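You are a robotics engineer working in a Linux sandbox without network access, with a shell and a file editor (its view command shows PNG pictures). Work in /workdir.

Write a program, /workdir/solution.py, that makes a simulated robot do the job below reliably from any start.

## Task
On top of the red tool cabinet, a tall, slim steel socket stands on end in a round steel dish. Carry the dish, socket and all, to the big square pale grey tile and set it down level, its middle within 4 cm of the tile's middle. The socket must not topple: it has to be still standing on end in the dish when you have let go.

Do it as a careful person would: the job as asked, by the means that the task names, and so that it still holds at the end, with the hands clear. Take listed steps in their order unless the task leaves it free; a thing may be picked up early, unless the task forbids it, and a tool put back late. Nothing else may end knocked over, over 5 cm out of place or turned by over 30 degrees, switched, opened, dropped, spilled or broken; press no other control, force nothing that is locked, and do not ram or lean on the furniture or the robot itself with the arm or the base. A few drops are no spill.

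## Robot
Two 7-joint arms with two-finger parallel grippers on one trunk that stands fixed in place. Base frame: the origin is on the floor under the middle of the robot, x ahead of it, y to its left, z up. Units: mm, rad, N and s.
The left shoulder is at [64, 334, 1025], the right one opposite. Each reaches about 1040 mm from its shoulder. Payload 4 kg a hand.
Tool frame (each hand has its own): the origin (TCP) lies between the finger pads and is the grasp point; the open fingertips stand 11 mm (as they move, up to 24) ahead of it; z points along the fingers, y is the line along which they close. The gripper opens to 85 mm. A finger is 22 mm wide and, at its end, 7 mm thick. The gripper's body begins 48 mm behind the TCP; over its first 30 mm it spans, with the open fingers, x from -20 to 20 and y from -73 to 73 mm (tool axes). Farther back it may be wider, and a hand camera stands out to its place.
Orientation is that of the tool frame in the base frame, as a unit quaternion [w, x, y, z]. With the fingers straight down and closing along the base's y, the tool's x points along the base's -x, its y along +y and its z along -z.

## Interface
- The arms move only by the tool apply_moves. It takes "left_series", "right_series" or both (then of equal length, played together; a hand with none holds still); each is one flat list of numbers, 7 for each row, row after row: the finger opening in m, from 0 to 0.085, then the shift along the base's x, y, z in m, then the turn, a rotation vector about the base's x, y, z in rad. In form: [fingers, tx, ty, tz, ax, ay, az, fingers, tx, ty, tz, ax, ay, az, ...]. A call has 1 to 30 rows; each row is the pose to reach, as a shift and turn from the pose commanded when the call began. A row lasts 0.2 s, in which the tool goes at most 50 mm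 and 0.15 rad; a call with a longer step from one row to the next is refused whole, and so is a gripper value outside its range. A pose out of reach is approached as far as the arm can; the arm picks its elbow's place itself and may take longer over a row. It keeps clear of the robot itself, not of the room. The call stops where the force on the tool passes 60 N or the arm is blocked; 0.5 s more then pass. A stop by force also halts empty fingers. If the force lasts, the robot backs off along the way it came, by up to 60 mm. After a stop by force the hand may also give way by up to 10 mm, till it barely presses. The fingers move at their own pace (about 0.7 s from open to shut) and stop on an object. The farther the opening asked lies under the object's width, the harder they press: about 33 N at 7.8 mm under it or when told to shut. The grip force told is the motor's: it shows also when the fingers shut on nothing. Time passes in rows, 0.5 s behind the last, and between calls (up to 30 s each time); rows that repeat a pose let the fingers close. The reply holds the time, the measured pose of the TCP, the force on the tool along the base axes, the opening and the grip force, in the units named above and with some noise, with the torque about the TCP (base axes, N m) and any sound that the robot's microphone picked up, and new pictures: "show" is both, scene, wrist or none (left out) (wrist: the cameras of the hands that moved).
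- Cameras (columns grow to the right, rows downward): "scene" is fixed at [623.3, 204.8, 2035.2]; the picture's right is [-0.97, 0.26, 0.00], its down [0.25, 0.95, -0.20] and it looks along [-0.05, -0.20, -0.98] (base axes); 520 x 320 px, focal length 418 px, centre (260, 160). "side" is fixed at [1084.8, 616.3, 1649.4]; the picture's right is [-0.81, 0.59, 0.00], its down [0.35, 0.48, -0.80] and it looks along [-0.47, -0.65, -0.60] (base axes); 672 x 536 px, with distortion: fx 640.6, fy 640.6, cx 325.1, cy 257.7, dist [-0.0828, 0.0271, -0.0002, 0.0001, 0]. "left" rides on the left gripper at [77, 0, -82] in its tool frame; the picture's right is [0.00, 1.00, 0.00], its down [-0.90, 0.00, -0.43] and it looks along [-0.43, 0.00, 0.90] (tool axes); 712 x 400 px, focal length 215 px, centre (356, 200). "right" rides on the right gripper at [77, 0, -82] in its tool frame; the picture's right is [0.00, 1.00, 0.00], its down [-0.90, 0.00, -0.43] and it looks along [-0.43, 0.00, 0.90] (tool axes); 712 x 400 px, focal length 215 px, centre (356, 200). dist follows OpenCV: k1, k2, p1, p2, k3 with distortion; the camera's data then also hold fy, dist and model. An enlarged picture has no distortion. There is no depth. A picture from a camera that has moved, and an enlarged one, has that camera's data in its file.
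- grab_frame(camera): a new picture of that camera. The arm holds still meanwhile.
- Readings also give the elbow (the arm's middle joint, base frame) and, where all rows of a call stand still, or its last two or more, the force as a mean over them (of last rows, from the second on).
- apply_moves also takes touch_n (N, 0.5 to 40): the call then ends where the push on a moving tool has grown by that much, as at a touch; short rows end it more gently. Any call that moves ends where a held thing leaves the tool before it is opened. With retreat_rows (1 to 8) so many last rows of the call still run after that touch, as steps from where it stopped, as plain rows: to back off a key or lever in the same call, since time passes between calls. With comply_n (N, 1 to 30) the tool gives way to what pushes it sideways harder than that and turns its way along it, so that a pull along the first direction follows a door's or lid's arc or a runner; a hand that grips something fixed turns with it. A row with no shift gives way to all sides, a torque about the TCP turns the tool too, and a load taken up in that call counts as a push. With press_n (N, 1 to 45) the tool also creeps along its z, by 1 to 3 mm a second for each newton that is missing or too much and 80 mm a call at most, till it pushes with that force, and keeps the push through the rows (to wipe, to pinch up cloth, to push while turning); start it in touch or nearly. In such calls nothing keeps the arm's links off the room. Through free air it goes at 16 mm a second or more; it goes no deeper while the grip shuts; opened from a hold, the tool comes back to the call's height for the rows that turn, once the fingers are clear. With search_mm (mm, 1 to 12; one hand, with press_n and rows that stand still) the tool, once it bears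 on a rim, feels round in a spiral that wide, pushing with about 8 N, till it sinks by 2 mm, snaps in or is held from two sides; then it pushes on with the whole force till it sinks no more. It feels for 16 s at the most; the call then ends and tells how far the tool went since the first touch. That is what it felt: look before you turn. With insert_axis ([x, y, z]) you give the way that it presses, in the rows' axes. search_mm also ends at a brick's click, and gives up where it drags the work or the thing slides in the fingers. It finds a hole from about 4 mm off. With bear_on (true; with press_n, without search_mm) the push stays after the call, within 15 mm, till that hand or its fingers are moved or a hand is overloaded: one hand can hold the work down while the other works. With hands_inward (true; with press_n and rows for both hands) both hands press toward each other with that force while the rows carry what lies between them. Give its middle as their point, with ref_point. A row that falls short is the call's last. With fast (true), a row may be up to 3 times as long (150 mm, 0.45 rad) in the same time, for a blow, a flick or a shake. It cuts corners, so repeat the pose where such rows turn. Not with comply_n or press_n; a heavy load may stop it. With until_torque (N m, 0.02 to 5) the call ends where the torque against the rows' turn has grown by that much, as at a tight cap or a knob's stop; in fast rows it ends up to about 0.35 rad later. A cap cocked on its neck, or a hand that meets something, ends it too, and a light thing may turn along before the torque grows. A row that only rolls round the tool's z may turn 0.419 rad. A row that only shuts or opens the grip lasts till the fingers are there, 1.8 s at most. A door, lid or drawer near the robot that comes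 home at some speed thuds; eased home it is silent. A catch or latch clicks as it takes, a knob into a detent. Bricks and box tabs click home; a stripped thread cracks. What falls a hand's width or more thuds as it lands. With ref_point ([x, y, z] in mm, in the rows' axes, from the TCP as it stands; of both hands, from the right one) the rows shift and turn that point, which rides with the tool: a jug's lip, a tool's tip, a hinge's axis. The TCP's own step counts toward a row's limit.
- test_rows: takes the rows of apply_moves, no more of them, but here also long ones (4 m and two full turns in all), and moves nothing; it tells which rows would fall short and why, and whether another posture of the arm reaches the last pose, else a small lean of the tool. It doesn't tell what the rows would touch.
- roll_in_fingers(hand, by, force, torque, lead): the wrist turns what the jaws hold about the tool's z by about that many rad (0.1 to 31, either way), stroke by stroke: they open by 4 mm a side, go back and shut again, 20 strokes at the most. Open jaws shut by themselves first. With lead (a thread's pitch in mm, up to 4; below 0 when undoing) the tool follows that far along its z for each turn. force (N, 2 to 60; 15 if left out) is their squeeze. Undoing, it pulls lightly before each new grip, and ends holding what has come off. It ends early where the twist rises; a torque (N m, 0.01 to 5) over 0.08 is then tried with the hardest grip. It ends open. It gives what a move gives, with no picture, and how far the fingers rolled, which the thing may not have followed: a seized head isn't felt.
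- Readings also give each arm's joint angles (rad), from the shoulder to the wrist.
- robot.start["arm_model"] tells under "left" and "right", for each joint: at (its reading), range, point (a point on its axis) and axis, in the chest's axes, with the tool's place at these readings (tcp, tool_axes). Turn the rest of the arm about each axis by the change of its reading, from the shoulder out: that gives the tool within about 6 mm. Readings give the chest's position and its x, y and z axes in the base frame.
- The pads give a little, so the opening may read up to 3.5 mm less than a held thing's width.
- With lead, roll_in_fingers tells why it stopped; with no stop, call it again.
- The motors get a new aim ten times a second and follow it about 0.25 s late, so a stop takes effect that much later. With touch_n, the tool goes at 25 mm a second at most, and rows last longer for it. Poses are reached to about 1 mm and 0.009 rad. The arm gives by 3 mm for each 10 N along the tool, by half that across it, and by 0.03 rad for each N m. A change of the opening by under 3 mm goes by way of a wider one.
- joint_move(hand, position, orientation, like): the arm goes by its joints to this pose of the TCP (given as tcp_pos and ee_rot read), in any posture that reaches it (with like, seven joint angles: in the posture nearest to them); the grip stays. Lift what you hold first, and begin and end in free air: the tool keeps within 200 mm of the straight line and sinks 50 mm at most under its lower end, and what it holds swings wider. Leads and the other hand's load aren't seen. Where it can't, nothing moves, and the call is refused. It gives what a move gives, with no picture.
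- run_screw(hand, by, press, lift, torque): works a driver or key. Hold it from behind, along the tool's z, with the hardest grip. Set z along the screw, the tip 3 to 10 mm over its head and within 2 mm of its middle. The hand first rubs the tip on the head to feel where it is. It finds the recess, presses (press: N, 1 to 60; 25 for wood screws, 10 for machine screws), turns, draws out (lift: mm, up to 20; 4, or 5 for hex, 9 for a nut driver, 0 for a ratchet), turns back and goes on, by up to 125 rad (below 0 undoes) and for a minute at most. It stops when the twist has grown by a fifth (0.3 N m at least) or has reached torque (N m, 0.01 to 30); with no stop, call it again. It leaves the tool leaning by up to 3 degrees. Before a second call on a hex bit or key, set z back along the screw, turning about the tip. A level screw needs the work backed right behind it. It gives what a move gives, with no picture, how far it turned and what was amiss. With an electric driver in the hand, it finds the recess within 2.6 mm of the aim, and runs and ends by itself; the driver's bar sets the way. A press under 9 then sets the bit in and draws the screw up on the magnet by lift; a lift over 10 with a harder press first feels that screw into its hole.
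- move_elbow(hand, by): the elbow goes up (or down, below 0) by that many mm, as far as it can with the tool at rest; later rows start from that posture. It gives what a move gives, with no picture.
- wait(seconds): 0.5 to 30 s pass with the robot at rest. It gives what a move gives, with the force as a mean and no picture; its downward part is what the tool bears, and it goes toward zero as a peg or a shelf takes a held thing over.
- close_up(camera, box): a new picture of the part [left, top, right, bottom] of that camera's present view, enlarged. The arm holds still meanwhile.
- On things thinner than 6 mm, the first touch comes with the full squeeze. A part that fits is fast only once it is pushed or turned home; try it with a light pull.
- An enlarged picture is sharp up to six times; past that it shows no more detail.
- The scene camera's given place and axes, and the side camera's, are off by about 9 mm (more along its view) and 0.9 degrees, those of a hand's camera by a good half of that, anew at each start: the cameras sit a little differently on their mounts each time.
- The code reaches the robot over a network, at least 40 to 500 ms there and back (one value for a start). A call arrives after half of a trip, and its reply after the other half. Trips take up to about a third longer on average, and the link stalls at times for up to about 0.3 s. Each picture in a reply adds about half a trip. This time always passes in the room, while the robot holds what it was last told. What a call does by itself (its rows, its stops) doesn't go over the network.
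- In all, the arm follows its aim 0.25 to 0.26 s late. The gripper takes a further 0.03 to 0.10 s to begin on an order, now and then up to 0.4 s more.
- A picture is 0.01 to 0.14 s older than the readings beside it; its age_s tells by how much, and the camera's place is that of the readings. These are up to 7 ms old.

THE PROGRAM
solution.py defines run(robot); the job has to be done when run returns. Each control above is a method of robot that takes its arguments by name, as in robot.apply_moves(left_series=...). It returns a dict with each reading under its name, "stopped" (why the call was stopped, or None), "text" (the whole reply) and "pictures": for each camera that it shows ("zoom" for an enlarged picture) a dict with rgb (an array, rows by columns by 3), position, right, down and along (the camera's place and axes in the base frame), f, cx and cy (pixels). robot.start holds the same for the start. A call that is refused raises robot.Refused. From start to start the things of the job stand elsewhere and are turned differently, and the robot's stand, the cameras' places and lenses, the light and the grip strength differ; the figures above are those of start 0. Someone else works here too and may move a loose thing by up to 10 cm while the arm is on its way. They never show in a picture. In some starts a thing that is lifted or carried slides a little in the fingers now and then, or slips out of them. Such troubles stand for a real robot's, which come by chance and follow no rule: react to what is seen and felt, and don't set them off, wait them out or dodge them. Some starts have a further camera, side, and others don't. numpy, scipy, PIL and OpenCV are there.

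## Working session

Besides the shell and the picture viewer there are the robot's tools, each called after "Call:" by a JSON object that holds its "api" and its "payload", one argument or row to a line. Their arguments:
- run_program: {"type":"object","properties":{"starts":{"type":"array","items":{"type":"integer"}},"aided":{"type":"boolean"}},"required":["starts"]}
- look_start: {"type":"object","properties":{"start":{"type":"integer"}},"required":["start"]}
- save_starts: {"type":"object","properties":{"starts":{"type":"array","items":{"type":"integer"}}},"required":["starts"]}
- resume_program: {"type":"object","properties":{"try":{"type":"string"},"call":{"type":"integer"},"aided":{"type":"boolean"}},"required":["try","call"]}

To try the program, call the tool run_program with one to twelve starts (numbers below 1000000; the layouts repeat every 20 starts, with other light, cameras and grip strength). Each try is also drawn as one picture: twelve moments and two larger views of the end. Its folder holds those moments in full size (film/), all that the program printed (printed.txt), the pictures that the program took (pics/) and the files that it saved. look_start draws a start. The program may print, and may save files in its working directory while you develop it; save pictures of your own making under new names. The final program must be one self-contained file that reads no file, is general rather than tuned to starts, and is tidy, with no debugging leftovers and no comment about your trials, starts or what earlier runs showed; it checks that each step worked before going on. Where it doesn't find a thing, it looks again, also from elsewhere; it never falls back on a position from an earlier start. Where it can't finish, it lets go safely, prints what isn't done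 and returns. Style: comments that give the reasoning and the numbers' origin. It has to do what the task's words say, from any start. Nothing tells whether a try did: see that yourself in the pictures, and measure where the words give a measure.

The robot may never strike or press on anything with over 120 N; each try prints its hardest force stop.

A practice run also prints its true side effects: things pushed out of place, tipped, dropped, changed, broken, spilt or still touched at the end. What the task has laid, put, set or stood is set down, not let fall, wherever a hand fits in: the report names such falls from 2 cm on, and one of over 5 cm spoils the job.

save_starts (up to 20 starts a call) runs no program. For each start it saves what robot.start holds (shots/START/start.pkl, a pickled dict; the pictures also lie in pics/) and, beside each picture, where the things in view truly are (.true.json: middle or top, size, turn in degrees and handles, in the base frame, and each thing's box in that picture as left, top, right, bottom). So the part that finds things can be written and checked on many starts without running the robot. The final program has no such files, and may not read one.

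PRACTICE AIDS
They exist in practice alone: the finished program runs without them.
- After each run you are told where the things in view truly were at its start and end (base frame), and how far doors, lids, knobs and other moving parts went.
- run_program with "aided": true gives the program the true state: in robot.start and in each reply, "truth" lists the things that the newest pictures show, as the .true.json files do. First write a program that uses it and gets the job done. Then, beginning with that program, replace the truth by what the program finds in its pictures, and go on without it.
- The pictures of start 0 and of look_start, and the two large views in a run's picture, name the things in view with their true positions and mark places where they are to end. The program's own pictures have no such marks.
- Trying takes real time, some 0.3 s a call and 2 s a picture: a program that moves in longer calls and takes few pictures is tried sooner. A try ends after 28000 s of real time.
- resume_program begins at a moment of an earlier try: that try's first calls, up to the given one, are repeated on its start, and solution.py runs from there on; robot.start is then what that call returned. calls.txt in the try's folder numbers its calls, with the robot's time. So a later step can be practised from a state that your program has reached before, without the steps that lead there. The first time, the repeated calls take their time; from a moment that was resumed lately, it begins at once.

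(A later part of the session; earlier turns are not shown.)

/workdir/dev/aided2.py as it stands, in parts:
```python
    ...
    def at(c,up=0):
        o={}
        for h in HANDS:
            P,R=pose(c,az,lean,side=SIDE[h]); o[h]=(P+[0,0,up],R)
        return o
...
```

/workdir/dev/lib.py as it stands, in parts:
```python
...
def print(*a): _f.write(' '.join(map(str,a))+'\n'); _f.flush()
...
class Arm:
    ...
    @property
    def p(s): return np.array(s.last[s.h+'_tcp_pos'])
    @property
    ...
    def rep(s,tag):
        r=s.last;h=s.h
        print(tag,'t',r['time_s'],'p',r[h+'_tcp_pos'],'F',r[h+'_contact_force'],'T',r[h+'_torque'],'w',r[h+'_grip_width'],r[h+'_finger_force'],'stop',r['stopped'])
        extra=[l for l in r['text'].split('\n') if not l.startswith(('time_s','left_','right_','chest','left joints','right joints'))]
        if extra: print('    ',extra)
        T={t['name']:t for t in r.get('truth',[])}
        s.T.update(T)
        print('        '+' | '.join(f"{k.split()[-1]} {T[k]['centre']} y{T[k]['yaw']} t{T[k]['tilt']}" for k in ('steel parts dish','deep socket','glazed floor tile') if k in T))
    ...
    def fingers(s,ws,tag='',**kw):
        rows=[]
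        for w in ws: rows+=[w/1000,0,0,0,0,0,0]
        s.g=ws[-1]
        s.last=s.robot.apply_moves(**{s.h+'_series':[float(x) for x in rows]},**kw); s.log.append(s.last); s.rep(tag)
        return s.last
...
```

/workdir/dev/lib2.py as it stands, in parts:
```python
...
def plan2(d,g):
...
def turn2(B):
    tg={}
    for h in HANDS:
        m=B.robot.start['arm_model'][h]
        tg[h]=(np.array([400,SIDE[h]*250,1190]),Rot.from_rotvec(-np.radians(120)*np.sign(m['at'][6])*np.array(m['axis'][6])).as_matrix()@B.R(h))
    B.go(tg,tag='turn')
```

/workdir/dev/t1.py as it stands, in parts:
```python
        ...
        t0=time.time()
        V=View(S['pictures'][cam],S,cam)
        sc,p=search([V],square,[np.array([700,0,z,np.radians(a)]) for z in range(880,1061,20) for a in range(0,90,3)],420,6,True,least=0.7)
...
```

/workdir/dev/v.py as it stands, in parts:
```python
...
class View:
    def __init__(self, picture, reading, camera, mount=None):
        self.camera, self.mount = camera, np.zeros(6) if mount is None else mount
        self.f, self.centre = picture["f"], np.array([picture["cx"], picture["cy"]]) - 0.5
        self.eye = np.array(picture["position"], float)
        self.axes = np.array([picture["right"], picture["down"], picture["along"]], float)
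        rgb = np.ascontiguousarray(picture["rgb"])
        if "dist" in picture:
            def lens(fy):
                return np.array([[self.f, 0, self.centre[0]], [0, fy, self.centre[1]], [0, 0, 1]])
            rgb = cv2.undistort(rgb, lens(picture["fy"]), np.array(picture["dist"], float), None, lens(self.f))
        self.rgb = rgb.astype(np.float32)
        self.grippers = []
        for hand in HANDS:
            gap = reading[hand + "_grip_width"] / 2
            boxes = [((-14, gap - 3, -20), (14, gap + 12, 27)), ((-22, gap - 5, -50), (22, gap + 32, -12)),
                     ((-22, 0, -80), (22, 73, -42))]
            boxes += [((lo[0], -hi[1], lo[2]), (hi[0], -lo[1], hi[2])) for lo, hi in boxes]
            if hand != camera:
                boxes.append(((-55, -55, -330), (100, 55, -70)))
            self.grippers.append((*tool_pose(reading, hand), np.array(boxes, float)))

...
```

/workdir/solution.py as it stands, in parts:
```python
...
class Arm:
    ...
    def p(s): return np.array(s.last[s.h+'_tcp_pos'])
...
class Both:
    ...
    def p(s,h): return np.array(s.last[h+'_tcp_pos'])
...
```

```bash
cd /workdir; python - <<'E'
import pickle
S=pickle.load(open('shots/3/start.pkl','rb')); print([k for k in S]); print(S['chest position'] if 'chest position' in S else None)
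E
cat > dev/main.py <<'E'
"""Carry a steel dish, with a socket standing in it, to the middle of a tile.

The socket tips at about 20 degrees (28 mm wide, 74 mm tall), and a dish pinched at one
side can swing that far in the fingers. So the dish is carried like a tray: each hand
pinches the wall on its own side, and both move as one, low and slowly. The hand cameras
watch the dish at every step; if it slides in the fingers it is put down and gripped anew.

Lengths are in mm and angles in rad, in the base frame. A dish pose is the middle of the rim
and the tilt about x and y; a tile pose is the middle of its top face and its turn about z.
"""
import cv2
import numpy as np
from scipy.optimize import least_squares
from scipy.spatial.transform import Rotation

HANDS = ("left", "right")
SIDE = {"left": 1.0, "right": -1.0}
UP = np.array([0.0, 0.0, 1.0])

# Measured sizes of the things. Their places and heights come from the pictures.
RIM_RADIUS = 75.3               # outer edge of the dish's rolled rim
RIM_HEIGHT = 42.5               # over the underside of the foot
FLOOR_RADIUS = 64.3             # the crease between the dish's floor and wall,
FLOOR_DEPTH = 29.0              # and its depth under the rim
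FOOT_RADIUS = 45.0
WALL_SLANT = np.radians(20)     # outward from the vertical
MOUTH_RADIUS = 11.5             # the hexagonal hole in the socket's top,
MOUTH_HEIGHT = 46.0             # and its height over the rim
TILE_SIDE = 300.0
TILE_THICKNESS = 9.0

# From the robot's description and arm model.
SHOULDER = np.array([64.0, 334.0, 0.0])     # the left one, from the chest
WRIST_TO_TCP = 309.5
STRETCH = 690.0                 # shoulder to wrist; 40 short of a straight arm
TIP_AHEAD = 24.0                # shut fingertips, ahead of the TCP
FINGER_HALF_WIDTH = 11.0
ROW_TIME = 0.2
TRAVEL_SPEED = 150.0            # eased, these two peak at 47 mm and 0.14 rad a row,
TURN_SPEED = 0.45               # just inside the limits of 50 mm and 0.15 rad
MOUNT_DOUBT = np.array([4.0, 4.0, 7.0, 0.01, 0.01, 0.01])   # a hand camera's place and turn

# How the job is done.
GRIP_RADIUS = 74.3              # where the middle of the wall meets the rim's plane
GRIP_DEPTH = 25.4               # fingertips down the wall: 5 short of the floor
OPENING = 26.0                  # 11 to spare on either side of the wall
HOVER = 100.0                   # over the grip: the fingertips clear the socket by 25
CLEARANCE = 12.0                # foot over tile: a slip is a fall of 2 cm at the most
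STEP = 45.0                     # between two looks; no snag can shift the tile by 5 cm
MAX_SLIDE = 8.0                 # a third of the grip's depth
FIRM_GRIP = 15.0                # N, about half the nominal squeeze
LEVEL = np.radians(3.5)         # a sixth of the socket's tipping angle
TOLERANCE = 25.0                # of the 40 allowed; the rest is left for errors of measure

# Shifts (x, y) of the hands' overview of the cabinet, for looking again from elsewhere.
OVERVIEWS = ((0, 0), (90, 110), (90, -110), (-70, 0))
# Views of the dish as (lean, slant, roll) in degrees and the hand's offset to its own side.
# They turn the tool about all three axes, which tells a camera's offset from the dish's.
VIEWINGS = ((30, 0, 0, 115), (30, 20, 40, 55), (30, 20, -40, 55), (55, 20, 0, 90))


class Unfinished(Exception):
    """The job cannot be finished; the message says what is amiss."""


# ---------------------------------------------------------------- shapes

def turn(vector):
    return Rotation.from_rotvec(vector).as_matrix()


def tilt_of(dish):
    return np.array([dish[3], dish[4], 0.0])


def circle(pose, radius=RIM_RADIUS):
    """An outline, here the rim's: points on it and the outward direction at each."""
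    angle = np.arange(120) * 2 * np.pi / 120
    outward = np.c_[np.cos(angle), np.sin(angle), 0 * angle] @ turn(tilt_of(pose)).T
    return pose[:3] + radius * outward, outward


def rings(pose):
    """Rim and floor crease. The crease stays sharp where the rim fades against the tile."""
    rim, outward = circle(pose)
    crease = rim + (FLOOR_RADIUS - RIM_RADIUS) * outward - FLOOR_DEPTH * turn(tilt_of(pose))[:, 2]
    return np.r_[rim, crease], np.r_[outward, outward]


def mouth(pose):
    return circle(pose, MOUTH_RADIUS)


def square(pose):
    angle = pose[3] + np.repeat(np.arange(4) * np.pi / 2, 30)
    outward = np.c_[np.cos(angle), np.sin(angle), 0 * angle]
    along = np.tile(np.linspace(-0.47, 0.47, 30), 4)[:, None] * np.cross(UP, outward)
    return pose[:3] + TILE_SIDE * (outward / 2 + along), outward


def tile_poses(middle, heights):
    """A square repeats every 90 degrees; steps of 3 put its corners within 6 mm."""
    return [np.array([*middle[:2], z, yaw]) for z in heights for yaw in np.radians(range(0, 90, 3))]


def dish_poses(middle, heights):
    return [np.array([*middle[:2], z, 0.0, 0.0]) for z in heights]


def edge_distance(tile, place):
    """How far a place lies outside the tile; below 0 on it."""
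    beyond = np.abs((place[:2] - tile[:2]) @ turn(UP * tile[3])[:2, :2]) - TILE_SIDE / 2
    return np.linalg.norm(np.maximum(beyond, 0)) + min(beyond.max(), 0)


# ---------------------------------------------------------------- seeing

class View:
    """A picture, its camera, and the grippers that hide parts of it."""

    def __init__(self, camera, picture, arms, mount):
        self.camera, self.mount = camera, mount
        self.f = picture["f"]
        self.centre = np.array([picture["cx"], picture["cy"]]) - 0.5    # counted in pixel middles
        self.eye = np.array(picture["position"], float)
        self.axes = np.array([picture["right"], picture["down"], picture["along"]], float)
        rgb = np.ascontiguousarray(picture["rgb"])
        if "dist" in picture:
            given, plain = (np.array([[self.f, 0, self.centre[0]], [0, fy, self.centre[1]], [0, 0, 1]])
                            for fy in (picture["fy"], self.f))
            rgb = cv2.undistort(rgb, given, np.array(picture["dist"], float), None, plain)
        self.rgb = rgb.astype(np.float32)
        self.grippers = []
        for hand in HANDS:
            # Boxes in the tool frame, with a margin: finger, linkage and knuckle of each side.
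            gap = arms.width(hand) / 2
            boxes = [((-14, gap - 3, -20), (14, gap + 12, 27)),
                     ((-22, gap - 5, -50), (22, gap + 32, -12)),
                     ((-22, 0, -80), (22, 73, -42))]
            boxes += [((a[0], -b[1], a[2]), (b[0], -a[1], b[2])) for a, b in boxes]
            if hand != camera:
                boxes.append(((-55, -55, -330), (100, 55, -70)))    # body, camera and wrist
            self.grippers.append((*arms.pose(hand), np.array(boxes, float)))

    def project(self, points, mount=None):
        mount = self.mount if mount is None else mount
        local = ((points - self.eye) @ self.axes.T - mount[:3]) @ turn(mount[3:])
        return self.f * local[:, :2] / np.maximum(local[:, 2:], 1.0) + self.centre

    def shows(self, points, behind=None):
        """Which points are in the picture and not hidden by a gripper or by the dish `behind`."""
        pixels = self.project(points)
        shown = np.all((pixels > 4) & (pixels < np.array(self.rgb.shape[1::-1]) - 5), axis=1)
        eye = self.eye + self.mount[:3] @ self.axes
        for position, axes, boxes in self.grippers:
            start, ray = (eye - position) @ axes, (points - eye) @ axes + 1e-9
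            for low, high in boxes:
                a, b = (low - start) / ray, (high - start) / ray
                enters, leaves = np.minimum(a, b).max(1), np.maximum(a, b).min(1)
                shown &= np.maximum(enters, 0) > np.minimum(leaves, 1)
        if behind is not None:
            for depth, radius in ((0, RIM_RADIUS), (FLOOR_DEPTH, FLOOR_RADIUS)):
                share = (behind[2] - depth - eye[2]) / (points[:, 2:] - eye[2])
                crossing = eye + share * (points - eye) - behind[:3]
                shown &= np.linalg.norm(crossing[:, :2], axis=1) > radius + 5
        return shown

    def sample(self, pixels, blur=0.0):
        image = cv2.GaussianBlur(self.rgb, (0, 0), blur) if blur > 0.4 else self.rgb
        return cv2.remap(image, pixels.astype(np.float32), None, cv2.INTER_LINEAR,
                         borderMode=cv2.BORDER_REPLICATE)


# `pale` below means a pale thing on the dark mat. Its edges are taken from the blue channel,
# where the red lip and the tile's brown sides are as dark as the mat, and must get darker
# outward. Without `pale`, any change of colour across the outline counts.

def edge_map(views, middle, cells, step, pale, behind):
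    """Edge directions on the level plane through `middle`, and how much of it is in view.

    Every clear edge counts alike, so neither exposure nor glare outweighs the shape.
    """
    ticks = np.arange(-cells, cells + 1) * step
    shape = (len(ticks), len(ticks))
    points = (middle[:3] + np.dstack([*np.meshgrid(ticks, ticks), np.zeros(shape)])).reshape(-1, 3)
    field, seen = 0, 0
    for view in views:
        pixels_per_cell = step * view.f / np.linalg.norm(middle[:3] - view.eye)
        top = view.sample(view.project(points).reshape(*shape, 2), 0.4 * pixels_per_cell)
        gy, gx = np.gradient(np.sqrt(top[..., 2:] if pale else top), axis=(0, 1))
        grain = 0.5 if pale else 0.2    # slopes below this are texture and noise
        power = (gx ** 2 + gy ** 2).mean(-1, keepdims=True) + grain ** 2
        if pale:
            edges = -np.dstack([gx, gy]) / np.sqrt(power)
        else:                           # the doubled angle is the same for both signs
            edges = np.dstack([(gx ** 2 - gy ** 2).mean(-1), (2 * gx * gy).mean(-1)]) / power
        shown = view.shows(points, behind).reshape(shape)
        field, seen = field + edges * shown[..., None], seen + shown
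    return (field / len(views)).astype(np.float32), (seen / len(views)).astype(np.float32)


def search(views, outline, poses, reach, step, pale, least, behind=None):
    """The best place for a level outline within `reach` of the poses, and its score.

    The score is 1 if edges run along all of the outline that is in view, about 0 by chance.
    It is cut down where less than the share `least` of the outline is in view.
    """
    best, best_score, height = None, -np.inf, None
    cells = int(reach / step)
    for pose in poses:
        points, outward = outline(pose)
        size = int(np.linalg.norm(points - pose[:3], axis=1).max() / step) + 1
        if pose[2] != height:
            height = pose[2]
            field, seen = edge_map(views, pose, size + cells, step, pale, behind)
        nx, ny = outward[:, 0], outward[:, 1]
        column, row = np.round((points - pose[:3])[:, :2] / step + size).astype(int).T
        wanted = np.zeros((2 * size + 1, 2 * size + 1, 2), np.float32)
        count = np.zeros(wanted.shape[:2], np.float32)
        np.add.at(wanted, (row, column), np.c_[nx, ny] if pale else np.c_[nx ** 2 - ny ** 2, 2 * nx * ny])
        np.add.at(count, (row, column), 1)
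        score = cv2.matchTemplate(field, wanted, cv2.TM_CCORR)
        score /= np.maximum(cv2.matchTemplate(seen, count, cv2.TM_CCORR), least * len(points))
        row, column = np.unravel_index(score.argmax(), score.shape)
        if score[row, column] > best_score:
            best_score = score[row, column]
            best = np.r_[pose[:2] + (np.array([column, row]) - cells) * step, pose[2:]]
    return best, best_score


def best_of(results):
    return max(results, key=lambda result: result[1])


class Edges:
    """The edges that a view shows within `window` pixels of an outline."""

    def __init__(self, view, outline, pose, window, pale, behind=None):
        points, outward = outline(pose)
        usable = view.shows(points, behind)
        if outline is not square:
            # Seen from outside its slant, the near wall hides the crease and blurs the rim.
            sight = view.eye - points
            usable &= (sight * outward).sum(1) < np.tan(WALL_SLANT) * sight[:, 2]
        pixels = view.project(points)
        along = view.project(points + np.cross(UP, outward)) - pixels
        along /= np.linalg.norm(along, axis=1, keepdims=True) + 1e-9
        across = along[:, ::-1] * (1, -1)
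        across *= np.sign((across * (view.project(points + outward) - pixels)).sum(1))[:, None]
        offsets = np.arange(-window - 1, window + 1.01, 0.25)
        lines = pixels[:, None] + offsets[:, None] * across[:, None]
        profile = np.mean([view.sample(lines + k * along[:, None]) for k in range(-2, 3)], axis=0)
        drop = profile[:, :-6] - profile[:, 6:]     # over 1.5 pixels
        strength = drop[..., 2] if pale else np.sqrt((drop ** 2).mean(-1))
        inner = strength[:, 1:-1]
        # Highlights run just inside the rim, so the outermost clear edge is the true one.
        # Clear is 5 grey levels, over the grain, and a third of the line's strongest.
        clear = inner > np.maximum(5, inner.max(1, keepdims=True) / 3)
        peaks = clear & (inner >= strength[:, :-2]) & (inner > strength[:, 2:])
        outermost = offsets[4:-4][::-1][peaks[:, ::-1].argmax(1)]
        self.view, self.expected, self.found = view, usable.sum(), usable & peaks.any(1)
        self.pixels = (pixels + outermost[:, None] * across)[self.found]
        self.across = across[self.found]

    def misfit(self, points, mount=None):
        """How many pixels the outline's points lie off these edges."""
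        return ((self.view.project(points[self.found], mount) - self.pixels) * self.across).sum(1)


def refine(views, outline, pose, doubt, pale, behind=None):
    """Fit a pose to the edges near its outline; `doubt` is how far each number may be off.

    Gives the pose and the share of the outline in view that then lies on an edge.
    """
    change = np.zeros(len(pose))
    for window in (8, 5, 3, 2):
        edges = [Edges(view, outline, pose + change * doubt, window, pale, behind) for view in views]

        def residuals(trial):
            points = outline(pose + trial * doubt)[0]
            return np.concatenate([part.misfit(points) for part in edges] + [trial])

        solved = least_squares(residuals, change, loss="cauchy", f_scale=window / 4)
        change = solved.x
    hits = np.sum(np.abs(solved.fun[:-len(pose)]) < 1.2)
    # Under 40 points, little more than one side of the tile, cannot fix a pose.
    return pose + change * doubt, hits / max(sum(part.expected for part in edges), 40)


def fit_dish(views, guesses):
    """The dish's pose near the guesses, or None. A fit only pulls in some 4 degrees of tilt."""
    tilts = np.radians((-7, 0, 7))
    pose, share = best_of(refine(views, rings, guess + (0, 0, 0, x, y), (5, 5, 5, 0.05, 0.05), False)
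                          for guess in guesses for x in tilts for y in tilts)
    return pose if share > 0.6 else None


def fit_mounts(sightings, dish):
    """The dish place and the hand cameras' mounts that explain the rim's edges in all views.

    Also gives the misfit of the worst view, in pixels.
    """
    def unpack(x):
        return dish + (*x[:3], 0, 0), dict(zip(HANDS, x[3:].reshape(2, 6) * MOUNT_DOUBT))

    def misfits(x):
        pose, mounts = unpack(x)
        points = circle(pose)[0]
        return [edges.misfit(points, mounts[edges.view.camera]) for edges in sightings]

    # An edge is good to half a pixel; the mounts' doubt is weighed against that.
    solved = least_squares(lambda x: np.concatenate(misfits(x) + [0.5 * x[3:]]), np.zeros(15),
                           loss="soft_l1", f_scale=0.5)
    return (*unpack(solved.x), max(np.median(np.abs(part)) for part in misfits(solved.x)))


# ---------------------------------------------------------------- moving

def tool_axes(hand, heading, lean, slant):
    """A tool that points down, leans ahead along `heading` and slants in from the hand's side.

    Its camera is then in front, and its fingers close across the heading.
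    """
    down = np.diag([1.0, -1.0, -1.0])
    return turn(UP * heading) @ turn([-SIDE[hand] * slant, 0, 0]) @ turn([0, -lean, 0]) @ down


def raised(pose, height):
    """A tool pose lifted in the plane of its pads, so that a wall stays midway between them."""
    position, axes = pose
    way = UP - axes[2, 1] * axes[:, 1]
    return position + way * height / way[2], axes


def grip_pose(hand, dish, heading, lean):
    """Pads along the wall, their lowest corner GRIP_DEPTH down it, on a diameter of the dish."""
    axes = tool_axes(hand, heading, lean, WALL_SLANT)
    down_the_wall = tool_axes(hand, heading, 0, WALL_SLANT)[:, 2]
    corner = turn(UP * heading) @ (0, SIDE[hand] * GRIP_RADIUS, 0) + GRIP_DEPTH * down_the_wall
    tilt = turn(tilt_of(dish))
    return dish[:3] + tilt @ (corner - axes @ (-FINGER_HALF_WIDTH, 0, TIP_AHEAD)), tilt @ axes


class Arms:
    """Both arms, always moved in one call so that they stay in step."""

    def __init__(self, robot):
        self.robot, self.reading = robot, robot.start
        self.opening = dict.fromkeys(HANDS, 85.0)

    def pose(self, hand):
        w, x, y, z = self.reading[hand + "_ee_rot"]
        return np.array(self.reading[hand + "_tcp_pos"], float), Rotation.from_quat([x, y, z, w]).as_matrix()

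    def width(self, hand):
        return self.reading[hand + "_grip_width"]

    def holding(self):
        """The hands that are shut on something: the wall reads 2.5 mm or more, nothing reads 0."""
        return [hand for hand in HANDS if self.opening[hand] < 10 and self.width(hand) > 1.2]

    def load(self):
        """The weight on both hands together, in N; dish and socket weigh about 4."""
        self.reading = self.robot.wait(seconds=0.6)
        return -sum(self.reading[hand + "_contact_force"][2] for hand in HANDS)

    def stretch(self, hand, pose):
        shoulder = self.robot.start["chest position"] + SHOULDER * (1, SIDE[hand], 1)
        return np.linalg.norm(pose[0] - WRIST_TO_TCP * pose[1][:, 2] - shoulder)

    def miss(self, targets):
        return max(np.linalg.norm(self.pose(hand)[0] - position) for hand, (position, _) in targets.items())

    def move(self, targets, speed, **options):
        """Go straight to {hand: (position, axes)}, easing in and out; gives why it stopped, if so."""
        ways, seconds = {}, 0.0
        for hand in HANDS:
            position, axes = self.pose(hand)
            goal, goal_axes = targets.get(hand, (position, axes))
            shift, spin = goal - position, Rotation.from_matrix(goal_axes @ axes.T).as_rotvec()
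            ways[hand] = np.r_[shift / 1000, spin]
            seconds = max(seconds, np.linalg.norm(shift) / speed, np.linalg.norm(spin) / TURN_SPEED)
        count = int(np.clip(np.ceil(seconds / ROW_TIME), 2, 30))
        shares = (1 - np.cos(np.pi * np.arange(1, count + 1) / count)) / 2
        series = {hand + "_series": [float(number) for share in shares
                                     for number in (self.opening[hand] / 1000, *(share * ways[hand]))]
                  for hand in HANDS}
        self.reading = self.robot.apply_moves(**series, **options)
        return self.reading["stopped"]

    def travel(self, targets):
        """A move through free air, where nothing should be met."""
        stopped = self.move(targets, TRAVEL_SPEED)
        if stopped:
            raise Unfinished(f"an arm met something on its way ({stopped})")

    def set_fingers(self, opening, hands=HANDS):
        self.opening.update(dict.fromkeys(hands, opening))
        self.move({}, TRAVEL_SPEED)


# ---------------------------------------------------------------- the job

class Job:
    def __init__(self, robot):
        self.robot, self.arms = robot, Arms(robot)
        self.mounts = dict.fromkeys((*HANDS, "scene", "side"), np.zeros(6))
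        self.dish = self.tile = None

    def carry_out(self):
        self.turn_cameras_forward()
        self.survey()
        self.calibrate()
        for _ in range(8):      # each slide or slip takes one more grip
            self.grip()
            self.carry()
            self.let_go()
            if self.placed():
                self.inspect()
                if self.placed():
                    return
        raise Unfinished("the dish kept slipping and is not at the tile's middle")

    def placed(self):
        return (np.linalg.norm(self.dish[:2] - self.tile[:2]) < TOLERANCE
                and np.linalg.norm(tilt_of(self.dish)) < LEVEL)

    def surface_under(self, place):
        return self.tile[2] - (TILE_THICKNESS if edge_distance(self.tile, place) > 0 else 0)

    def foot_height(self):
        """The height of the foot's lowest point."""
        return self.dish[2] - RIM_HEIGHT - FOOT_RADIUS * np.linalg.norm(tilt_of(self.dish))

    # Looking

    def look(self, cameras=HANDS):
        return [View(camera, self.robot.grab_frame(camera=camera)["pictures"][camera], self.arms, self.mounts[camera])
                for camera in cameras]

    def find_tile(self, views):
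        """Search the robot's whole reach, at bench heights; the tile's size tells its height."""
        poses = tile_poses((700, 0), range(840, 1101, 20))
        tile, score = best_of(search([view], square, poses, 450, 6, True, 0.7) for view in views)
        if score > 0.7:
            self.tile = tile

    def turn_cameras_forward(self):
        """The hands start with their cameras toward the robot, half a turn from the working pose.

        The first two thirds of that turn are made the way in which the last joint has room.
        """
        targets = {}
        for hand in HANDS:
            model, (position, axes) = self.robot.start["arm_model"][hand], self.arms.pose(hand)
            spin = -np.radians(120) * np.sign(model["at"][6]) * np.array(model["axis"][6])
            targets[hand] = np.array([400, SIDE[hand] * 250, position[2]]), turn(spin) @ axes
        self.arms.travel(targets)

    def survey(self):
        """Find tile and dish roughly.

        The dish is looked for with the hand cameras alone: from far above, round things on the
        floor look the same size, from close by they do not.
        """
        fixed = [camera for camera in ("scene", "side") if camera in self.robot.start["pictures"]]
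        self.arms.opening = dict.fromkeys(HANDS, 85.0)
        for x, y in OVERVIEWS:
            if self.tile is None:
                self.find_tile(self.look(fixed))
            # From 220 over the tile, the hand cameras' wide view takes in the whole cabinet top.
            height = self.arms.pose("left")[0][2] if self.tile is None else self.tile[2] + 220
            self.arms.travel({hand: (np.array([520 + x, SIDE[hand] * 170 + y, height]),
                                     tool_axes(hand, 0, np.radians(35), 0)) for hand in HANDS})
            views = self.look()
            if self.tile is None:
                self.find_tile(views)
            if self.tile is not None:
                # A fixed camera's height of the tile may be 40 mm off.
                rim = self.tile[2] - TILE_THICKNESS + RIM_HEIGHT
                poses = dish_poses(self.tile, rim + np.arange(-48, 49, 8))
                dish, score = best_of(search([view], circle, poses, 600, 3, False, 0.7) for view in views)
                if score > 0.45:
                    self.dish = dish
                    return
        raise Unfinished(f"the {'tile' if self.tile is None else 'dish'} was not found")

    def view_dish(self, lean, slant, roll, aside):
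        """Look at the dish from one of the VIEWINGS, leaning further where the arm is short."""
        heading = self.choose_approach()[0]
        self.arms.opening = dict.fromkeys(HANDS, 85.0)
        targets = {}
        for hand in HANDS:
            for degrees in range(lean, 66, 5):
                axes = tool_axes(hand, heading, np.radians(degrees), np.radians(slant))
                # At this place in the tool frame the dish shows clear above the fingers.
                position = self.dish[:3] - axes @ (27, SIDE[hand] * aside, 205)
                position[2] = max(position[2], self.dish[2] + HOVER)
                targets[hand] = position, axes @ turn(UP * np.radians(roll))
                if self.arms.stretch(hand, targets[hand]) < STRETCH:
                    break
        self.arms.travel(targets)
        return self.look()

    def calibrate(self):
        """Measure how the hand cameras sit: they can be 10 mm off, and the grip needs 2."""
        for _ in range(3):
            sightings = []
            for viewing in VIEWINGS:
                for view in self.view_dish(*viewing):
                    poses = dish_poses(self.dish, self.dish[2] + np.arange(-24, 25, 6))
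                    dish, score = search([view], circle, poses, 140, 2, True, 0.6)
                    if score > 0.5:
                        self.dish = refine([view], circle, dish, (10, 10, 10, 0, 0), True)[0]
                        sightings.append(Edges(view, circle, self.dish, 2, True))
            if len(sightings) < 2 * len(VIEWINGS) - 1:
                self.survey()
                continue
            dish, mounts, misfit = fit_mounts(sightings, self.dish)
            if misfit < 0.8:    # more, and the dish was moved between the views
                self.dish = dish
                self.mounts.update(mounts)
                self.tile[2] += dish[2] - RIM_HEIGHT - self.surface_under(dish)
                return
        raise Unfinished("the dish's place could not be measured")

    def see_dish(self, views):
        """Measure the standing dish anew, wherever within 14 cm it may have been moved."""
        heights = self.tile[2] + RIM_HEIGHT - np.array([0, TILE_THICKNESS])
        found, _ = search(views, circle, dish_poses(self.dish, heights), 140, 2, False, 0.4)
        dish = fit_dish(views, (found, self.dish))
        if dish is None:
            return False
        # On a flat place its height and tilt are known better than one look can tell them.
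        flat = np.array([*dish[:2], self.surface_under(dish) + RIM_HEIGHT, 0, 0])
        if abs(dish[2] - flat[2]) < 3 and np.linalg.norm(tilt_of(dish)) < LEVEL:
            dish = refine(views, rings, flat, (3, 3, 0, 0, 0), False)[0]
        self.dish = dish
        return True

    def see_tile(self, views):
        """Check that the tile is still where it was, and find it again if it is not."""
        doubt = (5, 5, 0, 0.03)
        tile, share = refine(views, square, self.tile, doubt, True, self.dish)
        if share < 0.8:     # two sides in three still fit a tile that was pushed along them
            found, _ = search(views, square, tile_poses(self.tile, [self.tile[2]]), 160, 4, True, 0.2, self.dish)
            tile, share = best_of([(tile, share), refine(views, square, found, doubt, True, self.dish)])
        if share > 0.6:
            self.tile = tile
        return share > 0.6

    def inspect(self):
        """With the hands clear, measure dish and tile and see that the socket still stands."""
        for viewing in VIEWINGS:
            views = self.view_dish(*viewing)
            seen = self.see_dish(views) and self.see_tile(views)
            # Only a standing socket shows its mouth at this height to both cameras.
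            top = dish_poses(self.dish, [self.dish[2] + MOUTH_HEIGHT])
            if seen and search(views, mouth, top, 50, 1, False, 0.6)[1] > 0.38:
                return
        raise Unfinished("the socket is not standing in the dish" if seen
                         else "dish and tile could not be seen for the last check")

    # Gripping

    def choose_approach(self):
        """The heading and the least lean with which both hands reach both dish and tile."""
        places = self.dish, np.array([*self.tile[:2], self.tile[2] + RIM_HEIGHT, 0, 0])
        options = []
        for lean in np.radians(range(25, 56, 5)):
            for heading in np.radians(range(-30, 31, 5)):
                stretch = max(self.arms.stretch(hand, raised(grip_pose(hand, place, heading, lean), HOVER))
                              for hand in HANDS for place in places)
                options.append((max(stretch, STRETCH), lean, stretch, heading))
        _, lean, _, heading = min(options)
        return heading, lean

    def grip(self):
        for _ in range(5):
            if self.reach_down() and self.pinch():
                return
            self.release()
            if not self.see_dish(self.look()):
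                self.survey()
        raise Unfinished("the dish could not be gripped")

    def reach_down(self):
        """Bring the fingers down astride the wall, with a look at each stage."""
        heading, lean = self.choose_approach()

        def poses(height):
            return {hand: raised(grip_pose(hand, self.dish, heading, lean), height) for hand in HANDS}

        def dish_stayed():
            aim, views = self.dish, self.look()
            seen = self.see_dish(views)
            self.see_tile(views)
            return seen and np.linalg.norm(self.dish[:3] - aim[:3]) < 4

        self.arms.opening = dict.fromkeys(HANDS, OPENING)
        for height in (HOVER, HOVER / 2):
            self.arms.travel(poses(height))
            if not dish_stayed():
                return False
        # Open, the outer finger hangs lower, so the last 3 mm wait till it has half shut.
        # A touch of 3 N is less than it takes to tip the dish.
        if self.arms.move(poses(3), 25, touch_n=3) or not dish_stayed():
            return False
        self.arms.set_fingers(12)
        return not self.arms.move(poses(0), 10) and self.arms.miss(poses(0)) < 4

    def pinch(self):
        """Shut in stages, as a sudden squeeze jolts the socket; a slack grip is taken again."""
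        for opening in (9, 6, 0):
            self.arms.set_fingers(opening)
        for hand in HANDS * 2:
            if self.arms.reading[hand + "_finger_force"] < FIRM_GRIP:
                for opening in (9, 0):
                    self.arms.set_fingers(opening, [hand])
        return len(self.arms.holding()) == 2

    # Carrying

    def grip_depths(self):
        """How far under the rim's plane each TCP is."""
        normal = turn(tilt_of(self.dish))[:, 2]
        return np.array([(self.dish[:3] - self.arms.pose(hand)[0]) @ normal for hand in HANDS])

    def move_dish(self, shift, speed, **options):
        """Move both hands as one body, and turn a tilted dish back to level on the way."""
        tilt = tilt_of(self.dish)
        back = -tilt if np.linalg.norm(tilt) > LEVEL else 0 * tilt
        middle, before = self.dish[:3], {hand: self.arms.pose(hand) for hand in HANDS}
        self.arms.move({hand: (middle + shift + turn(back) @ (position - middle), turn(back) @ axes)
                        for hand, (position, axes) in before.items()}, speed, **options)
        # A call may end early, so the dish is reckoned from how far the hands really went.
        went = np.mean([self.arms.pose(hand)[0] - before[hand][0] for hand in HANDS], axis=0)
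        self.dish = self.dish + (*went, *back[:2])

    def nearest_flat_place(self):
        """The nearest place on the route where the dish would not stand across the tile's edge."""
        way = self.tile[:2] - self.dish[:2]
        places = (self.dish[:2] + length * way / (np.linalg.norm(way) + 1e-9)
                  for length in sorted(range(-200, 201, 5), key=abs))
        return next(place for place in places if not -20 < edge_distance(self.tile, place) < FOOT_RADIUS + 10)

    def carry(self):
        """Carry the dish to over the tile's middle or, once it has slid, to a place for a new grip."""
        depths, refuge = self.grip_depths(), None
        for _ in range(30):
            way = (self.tile[:2] if refuge is None else refuge) - self.dish[:2]
            distance = np.linalg.norm(way)
            if distance < 5:
                return
            rise = self.tile[2] + CLEARANCE - self.foot_height()
            if rise > CLEARANCE / 3:    # up first, so that the foot drags over nothing
                self.move_dish(UP * rise, 15)
            else:                       # 4 N a hand is what it takes to push the tile
                self.move_dish(np.r_[way * min(1, STEP / distance), rise], 25, touch_n=4)
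            views = self.look()
            dish = fit_dish(views, (self.dish, self.dish - (0, 0, 14, 0, 0)))   # also slid down
            if dish is not None:
                self.dish = dish
            self.see_tile(views)
            self.clear_empty_hands()
            holding = self.arms.holding()
            if not holding:
                return
            sound = dish is not None and len(holding) == 2 and max(depths - self.grip_depths()) < MAX_SLIDE
            if refuge is None and not sound:
                refuge = self.nearest_flat_place()

    def clear_empty_hands(self):
        """A hand that lost the wall rises, lest the rim strike it as the dish is levelled."""
        for hand in HANDS:
            if self.arms.opening[hand] == 0 and hand not in self.arms.holding():
                self.arms.move({hand: raised(self.arms.pose(hand), RIM_HEIGHT)}, 60)
                self.arms.set_fingers(OPENING, [hand])

    # Letting go

    def let_go(self):
        """Lower the dish until the hands bear no weight; only then open them and rise."""
        if self.arms.holding():
            gap = self.foot_height() - self.surface_under(self.dish)
            self.move_dish(-UP * max(gap - 1, 0), 10, touch_n=4)
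            for _ in range(30):
                if self.arms.load() < 0:
                    break
                # The arms give so much that 2 mm past the touch press with only about 4 N.
                self.move_dish(-UP * 2, 8)
        self.release()

    def release(self):
        """Open in stages, so that any strain between the hands eases off gently, and rise."""
        for opening in (9, 12, OPENING):
            self.arms.set_fingers(opening, [hand for hand in HANDS if self.arms.opening[hand] < opening])
        poses = {hand: self.arms.pose(hand) for hand in HANDS}
        self.arms.move({hand: raised(pose, max(self.dish[2] + HOVER - pose[0][2], 0))
                        for hand, pose in poses.items()}, 60)


def run(robot):
    job = Job(robot)
    try:
        job.carry_out()
    except (Unfinished, robot.Refused) as trouble:
        print(f"Not done: {trouble}.")
        if job.dish is not None:
            job.let_go()
    else:
        print(f"The dish stands {np.linalg.norm(job.dish[:2] - job.tile[:2]):.0f} mm from the tile's middle, "
              "with the socket on end.")
E
cat > dev/t11.py <<'E'
import os; os.chdir('/tmp')
exec(open('/workdir/dev/lib.py').read()); exec(open('/workdir/dev/lib2.py').read()); del print
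import sys; sys.path.insert(0,'/workdir/dev')
import main as m
for h in HANDS:
  for az,lean in ((0,25),(10,40)):
    P,R=pose([650,200,1002.],az,lean,side=SIDE[h]); p,r=m.grip_pose(h,np.array([650,200,1002.5,0,0]),np.radians(az),np.radians(lean))
    print(np.round(P-p,2),np.abs(R-r).max().round(6))
import pickle,json
class Rb: pass
for s in range(20):
    rb=Rb(); rb.start=pickle.load(open(f'/workdir/shots/{s}/start.pkl','rb'))
    T={t['name'].split()[-1]:t['centre'] for t in json.load(open(f'/workdir/shots/{s}/pics/000_scene.true.json'))['things']}
    J=m.Job(rb); J.dish=np.r_[T['dish'][:2],1002.5,0,0]; J.tile=np.r_[T['tile'][:2],969,0]
    print(s,np.degrees(J.choose_approach()).round(),plan2(J.dish[:3],np.r_[J.tile[:2],1011])[1:],end=' | ')
E
python dev/t11.py
```

```text
['stopped', 'text', 'time_s', 'left_tcp_pos', 'left_ee_rot', 'left_contact_force', 'left_torque', 'left_grip_width', 'left_finger_force', 'left_joint angles', 'left_elbow', 'right_tcp_pos', 'right_ee_rot', 'right_contact_force', 'right_torque', 'right_grip_width', 'right_finger_force', 'right_joint angles', 'right_elbow', 'chest position', 'chest axes', 'pictures', 'arm_model']
[0.1, -0.1, 1024.7]
[ 0.   -0.03 -0.03] 0.0
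[ 0.01 -0.03 -0.03] 0.0
[ 0.    0.03 -0.03] 0.0
[-0.01  0.03 -0.03] 0.0
0 [-10.  30.] (0, 35) | 1 [15. 25.] (15, 25) | 2 [15. 25.] (10, 25) | 3 [ 5. 25.] (5, 25) | 4 [-10.  25.] (0, 30) | 5 [15. 25.] (10, 25) | 6 [ 5. 35.] (5, 35) | 7 [ 0. 25.] (0, 25) | 8 [ 5. 25.] (10, 25) | 9 [10. 30.] (5, 30) | 10 [ 0. 25.] (0, 25) | 11 [10. 35.] (0, 35) | 12 [10. 25.] (10, 25) | 13 [ 0. 25.] (-5, 25) | 14 [ 5. 25.] (5, 25) | 15 [ 5. 25.] (10, 25) | 16 [-10.  25.] (-5, 25) | 17 [-10.  25.] (-5, 25) | 18 [10. 30.] (5, 30) | 19 [ 5. 25.] (10, 25) | 
```

```bash
cd /workdir; cat > dev/hook.py <<'E'


# ======== dev hook
import pickle as _pk
_f=open('trace.txt','w'); _T={}; _log=[]
def _w(*a): _f.write(' '.join(map(str,a))+'\n'); _f.flush()
_v=lambda v,p=0:'('+','.join(f'{x:.{p}f}' for x in v)+')'
class _Proxy:
    def __init__(s,r): s.r=r; s.start=r.start; s.Refused=r.Refused; s.n=0; s.take(r.start)
    def take(s,r): _T.update({t['name'].split()[-1]:t for t in r.get('truth',[])})
    def __getattr__(s,name):
        def call(**kw):
            r=getattr(s.r,name)(**kw); s.take(r); s.n+=1
            _log.append((name,{k:v for k,v in kw.items() if 'series' not in k},{k:(v if k!='pictures' else {c:{a:(b if a!='rgb' else cv2.imencode('.png',b)[1]) for a,b in p.items()} for c,p in v.items()}) for k,v in r.items()}))
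            if name!='grab_frame':
                import sys
                fr=sys._getframe(1); names=[]
                while fr and len(names)<3:
                    if fr.f_code.co_name not in('move','wrap','travel'): names.append(fr.f_code.co_name)
                    fr=fr.f_back
                extra=[l[:100] for l in r['text'].split('\n') if not l.startswith(('time_s','left_','right_','chest','left joints','right joints'))]
                line=f"#{s.n} t{r['time_s']:.0f} {names[1]}.{names[0]} "+' '.join(f"{h[0].upper()} z{r[h+'_tcp_pos'][2]:.0f} F{_v(r[h+'_contact_force'])} w{r[h+'_grip_width']} g{r[h+'_finger_force']:.0f}" for h in HANDS)
                if 'dish' in _T:
                    D=_T['dish']; line+=f" | D{_v(D['centre'])} t{D['tilt']}"
                    if 'socket' in _T: line+=f" S{_v(np.array(_T['socket']['centre'])-D['centre'])} t{_T['socket']['tilt']}"
                _w(line,extra or '')
            return r
        return call
def _patch(name):
    f=getattr(Job,name)
    def wrap(self,*a,**k):
        r=f(self,*a,**k); line=f'   {name}->{r if name!="nearest_flat_place" else _v(r)}'
        if self.dish is not None:
            line+=f' dish {_v(self.dish[:3],1)} tilt{_v(np.degrees(self.dish[3:]),1)}'
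            if 'dish' in _T: line+=f" ERR{_v(self.dish[:3]-_T['dish']['centre']-UP*21.5,1)}"
        if self.tile is not None:
            line+=f' tile {_v(self.tile[:3])}'
            if 'tile' in _T: line+=f" ERR{_v(self.tile[:3]-_T['tile']['centre']-UP*5)}"
        if name=='see_tile': line+=f' depth{_v(self.grip_depths(),1)}'
        _w(line); return r
    setattr(Job,name,wrap)
for _n in ('find_tile','survey','calibrate','see_dish','see_tile','nearest_flat_place','inspect','pinch','reach_down'): _patch(_n)
_search=search
def search(views,outline,*a,**k):
    r=_search(views,outline,*a,**k); _w(f'      search {outline.__name__} {[v.camera for v in views]} {r[1]:.2f} {_v(r[0][:3])}'); return r
_best=best_of
def best_of(x):
    x=list(x); r=_best(x)
    if len(x)>8: _w(f'      share {r[1]:.2f}')
    return r
_fm=fit_mounts
def fit_mounts(*a):
    r=_fm(*a); _w('      mounts',{h:_v(m[:3],1) for h,m in r[1].items()},f'{r[2]:.2f}'); _log.append(('mounts',r[1],None)); return r
_run=run
def run(robot):
    try: _run(_Proxy(robot))
    finally: _pk.dump(_log,open('log.pkl','wb'))
E
cat dev/main.py dev/hook.py > solution.py
```

```text
(no output)
```

Call:
{"api": "run_program", "payload": {
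  "starts": [30,31],
  "aided": true
}}

```text
start 30: the program ran to its end; ended at 113 s after 78 calls; force stops 0; side effects: none; picture: runs/011_start30/film.png
truly, at the start (base frame, mm): steel parts dish middle [684.0, 180.0, 981.0], turned -90.0 degrees; glazed floor tile middle [705.0, -142.0, 964.0], turned 39.0 degrees; vice jaw middle [390.0, 690.0, 1010.0], slid to 0.0 (shut 0.0, open 80.0); vice screw bar middle [315.0, 690.0, 986.0], turned to 0.0 degrees (shut 0.0, open 200.0); top tool cabinet drawer middle [594.0, -50.0, 852.0], slid to 0.0 (shut 0.0, open 375.0)
truly, at the end (base frame, mm): steel parts dish middle [706.0, -142.0, 990.0], turned -91.0 degrees; glazed floor tile middle [705.0, -142.0, 964.0], turned 39.0 degrees; deep socket middle [706.0, -142.0, 1020.0], turned -91.0 degrees; top tool cabinet drawer middle [594.0, -50.0, 852.0], slid to 0.0 (shut 0.0, open 375.0); wood offcut middle [900.0, 150.0, 970.0], turned -90.0 degrees
truly, parts that move: vice jaw slides from 0 (shut) to 80 (open) mm: 0 at the start, 0 to 0 on the way, 0 at the end; vice screw bar turns from 0 (shut) to 200 (open) degrees: 0 at the start, 0 to 0 on the way, 0 at the end; top tool cabinet drawer slides from 0 (shut) to 375 (open) mm: 0 at the start, 0 to 0 on the way, 0 at the end; second tool cabinet drawer slides from 0 (shut) to 375 (open) mm: 0 at the start, 0 to 0 on the way, 0 at the end
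The dish stands 1 mm from the tile's middle, with the socket on end.

start 31: the program ran to its end; ended at 141 s after 78 calls; force stops 0; side effects: none; picture: runs/011_start31/film.png
truly, at the start (base frame, mm): steel parts dish middle [630.0, 176.0, 981.0], turned -90.0 degrees; glazed floor tile middle [734.0, -214.0, 964.0], turned 104.0 degrees; vice jaw middle [390.0, 640.0, 1010.0], slid to 0.0 (shut 0.0, open 80.0); vice screw bar middle [315.0, 640.0, 986.0], turned to 0.0 degrees (shut 0.0, open 200.0)
truly, at the end (base frame, mm): steel parts dish middle [733.0, -213.0, 990.0], turned -91.0 degrees; glazed floor tile middle [734.0, -214.0, 964.0], turned 104.0 degrees; deep socket middle [733.0, -213.0, 1020.0], turned -90.0 degrees; top tool cabinet drawer middle [594.0, -100.0, 852.0], slid to 0.0 (shut 0.0, open 375.0); second tool cabinet drawer middle [594.0, -100.0, 726.0], slid to 0.0 (shut 0.0, open 375.0); wood offcut middle [850.0, 146.0, 970.0], turned -90.0 degrees
truly, parts that move: vice jaw slides from 0 (shut) to 80 (open) mm: 0 at the start, 0 to 0 on the way, 0 at the end; vice screw bar turns from 0 (shut) to 200 (open) degrees: 0 at the start, 0 to 0 on the way, 0 at the end; top tool cabinet drawer slides from 0 (shut) to 375 (open) mm: 0 at the start, 0 to 0 on the way, 0 at the end; second tool cabinet drawer slides from 0 (shut) to 375 (open) mm: 0 at the start, 0 to 0 on the way, 0 at the end
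The dish stands 1 mm from the tile's middle, with the socket on end.
```

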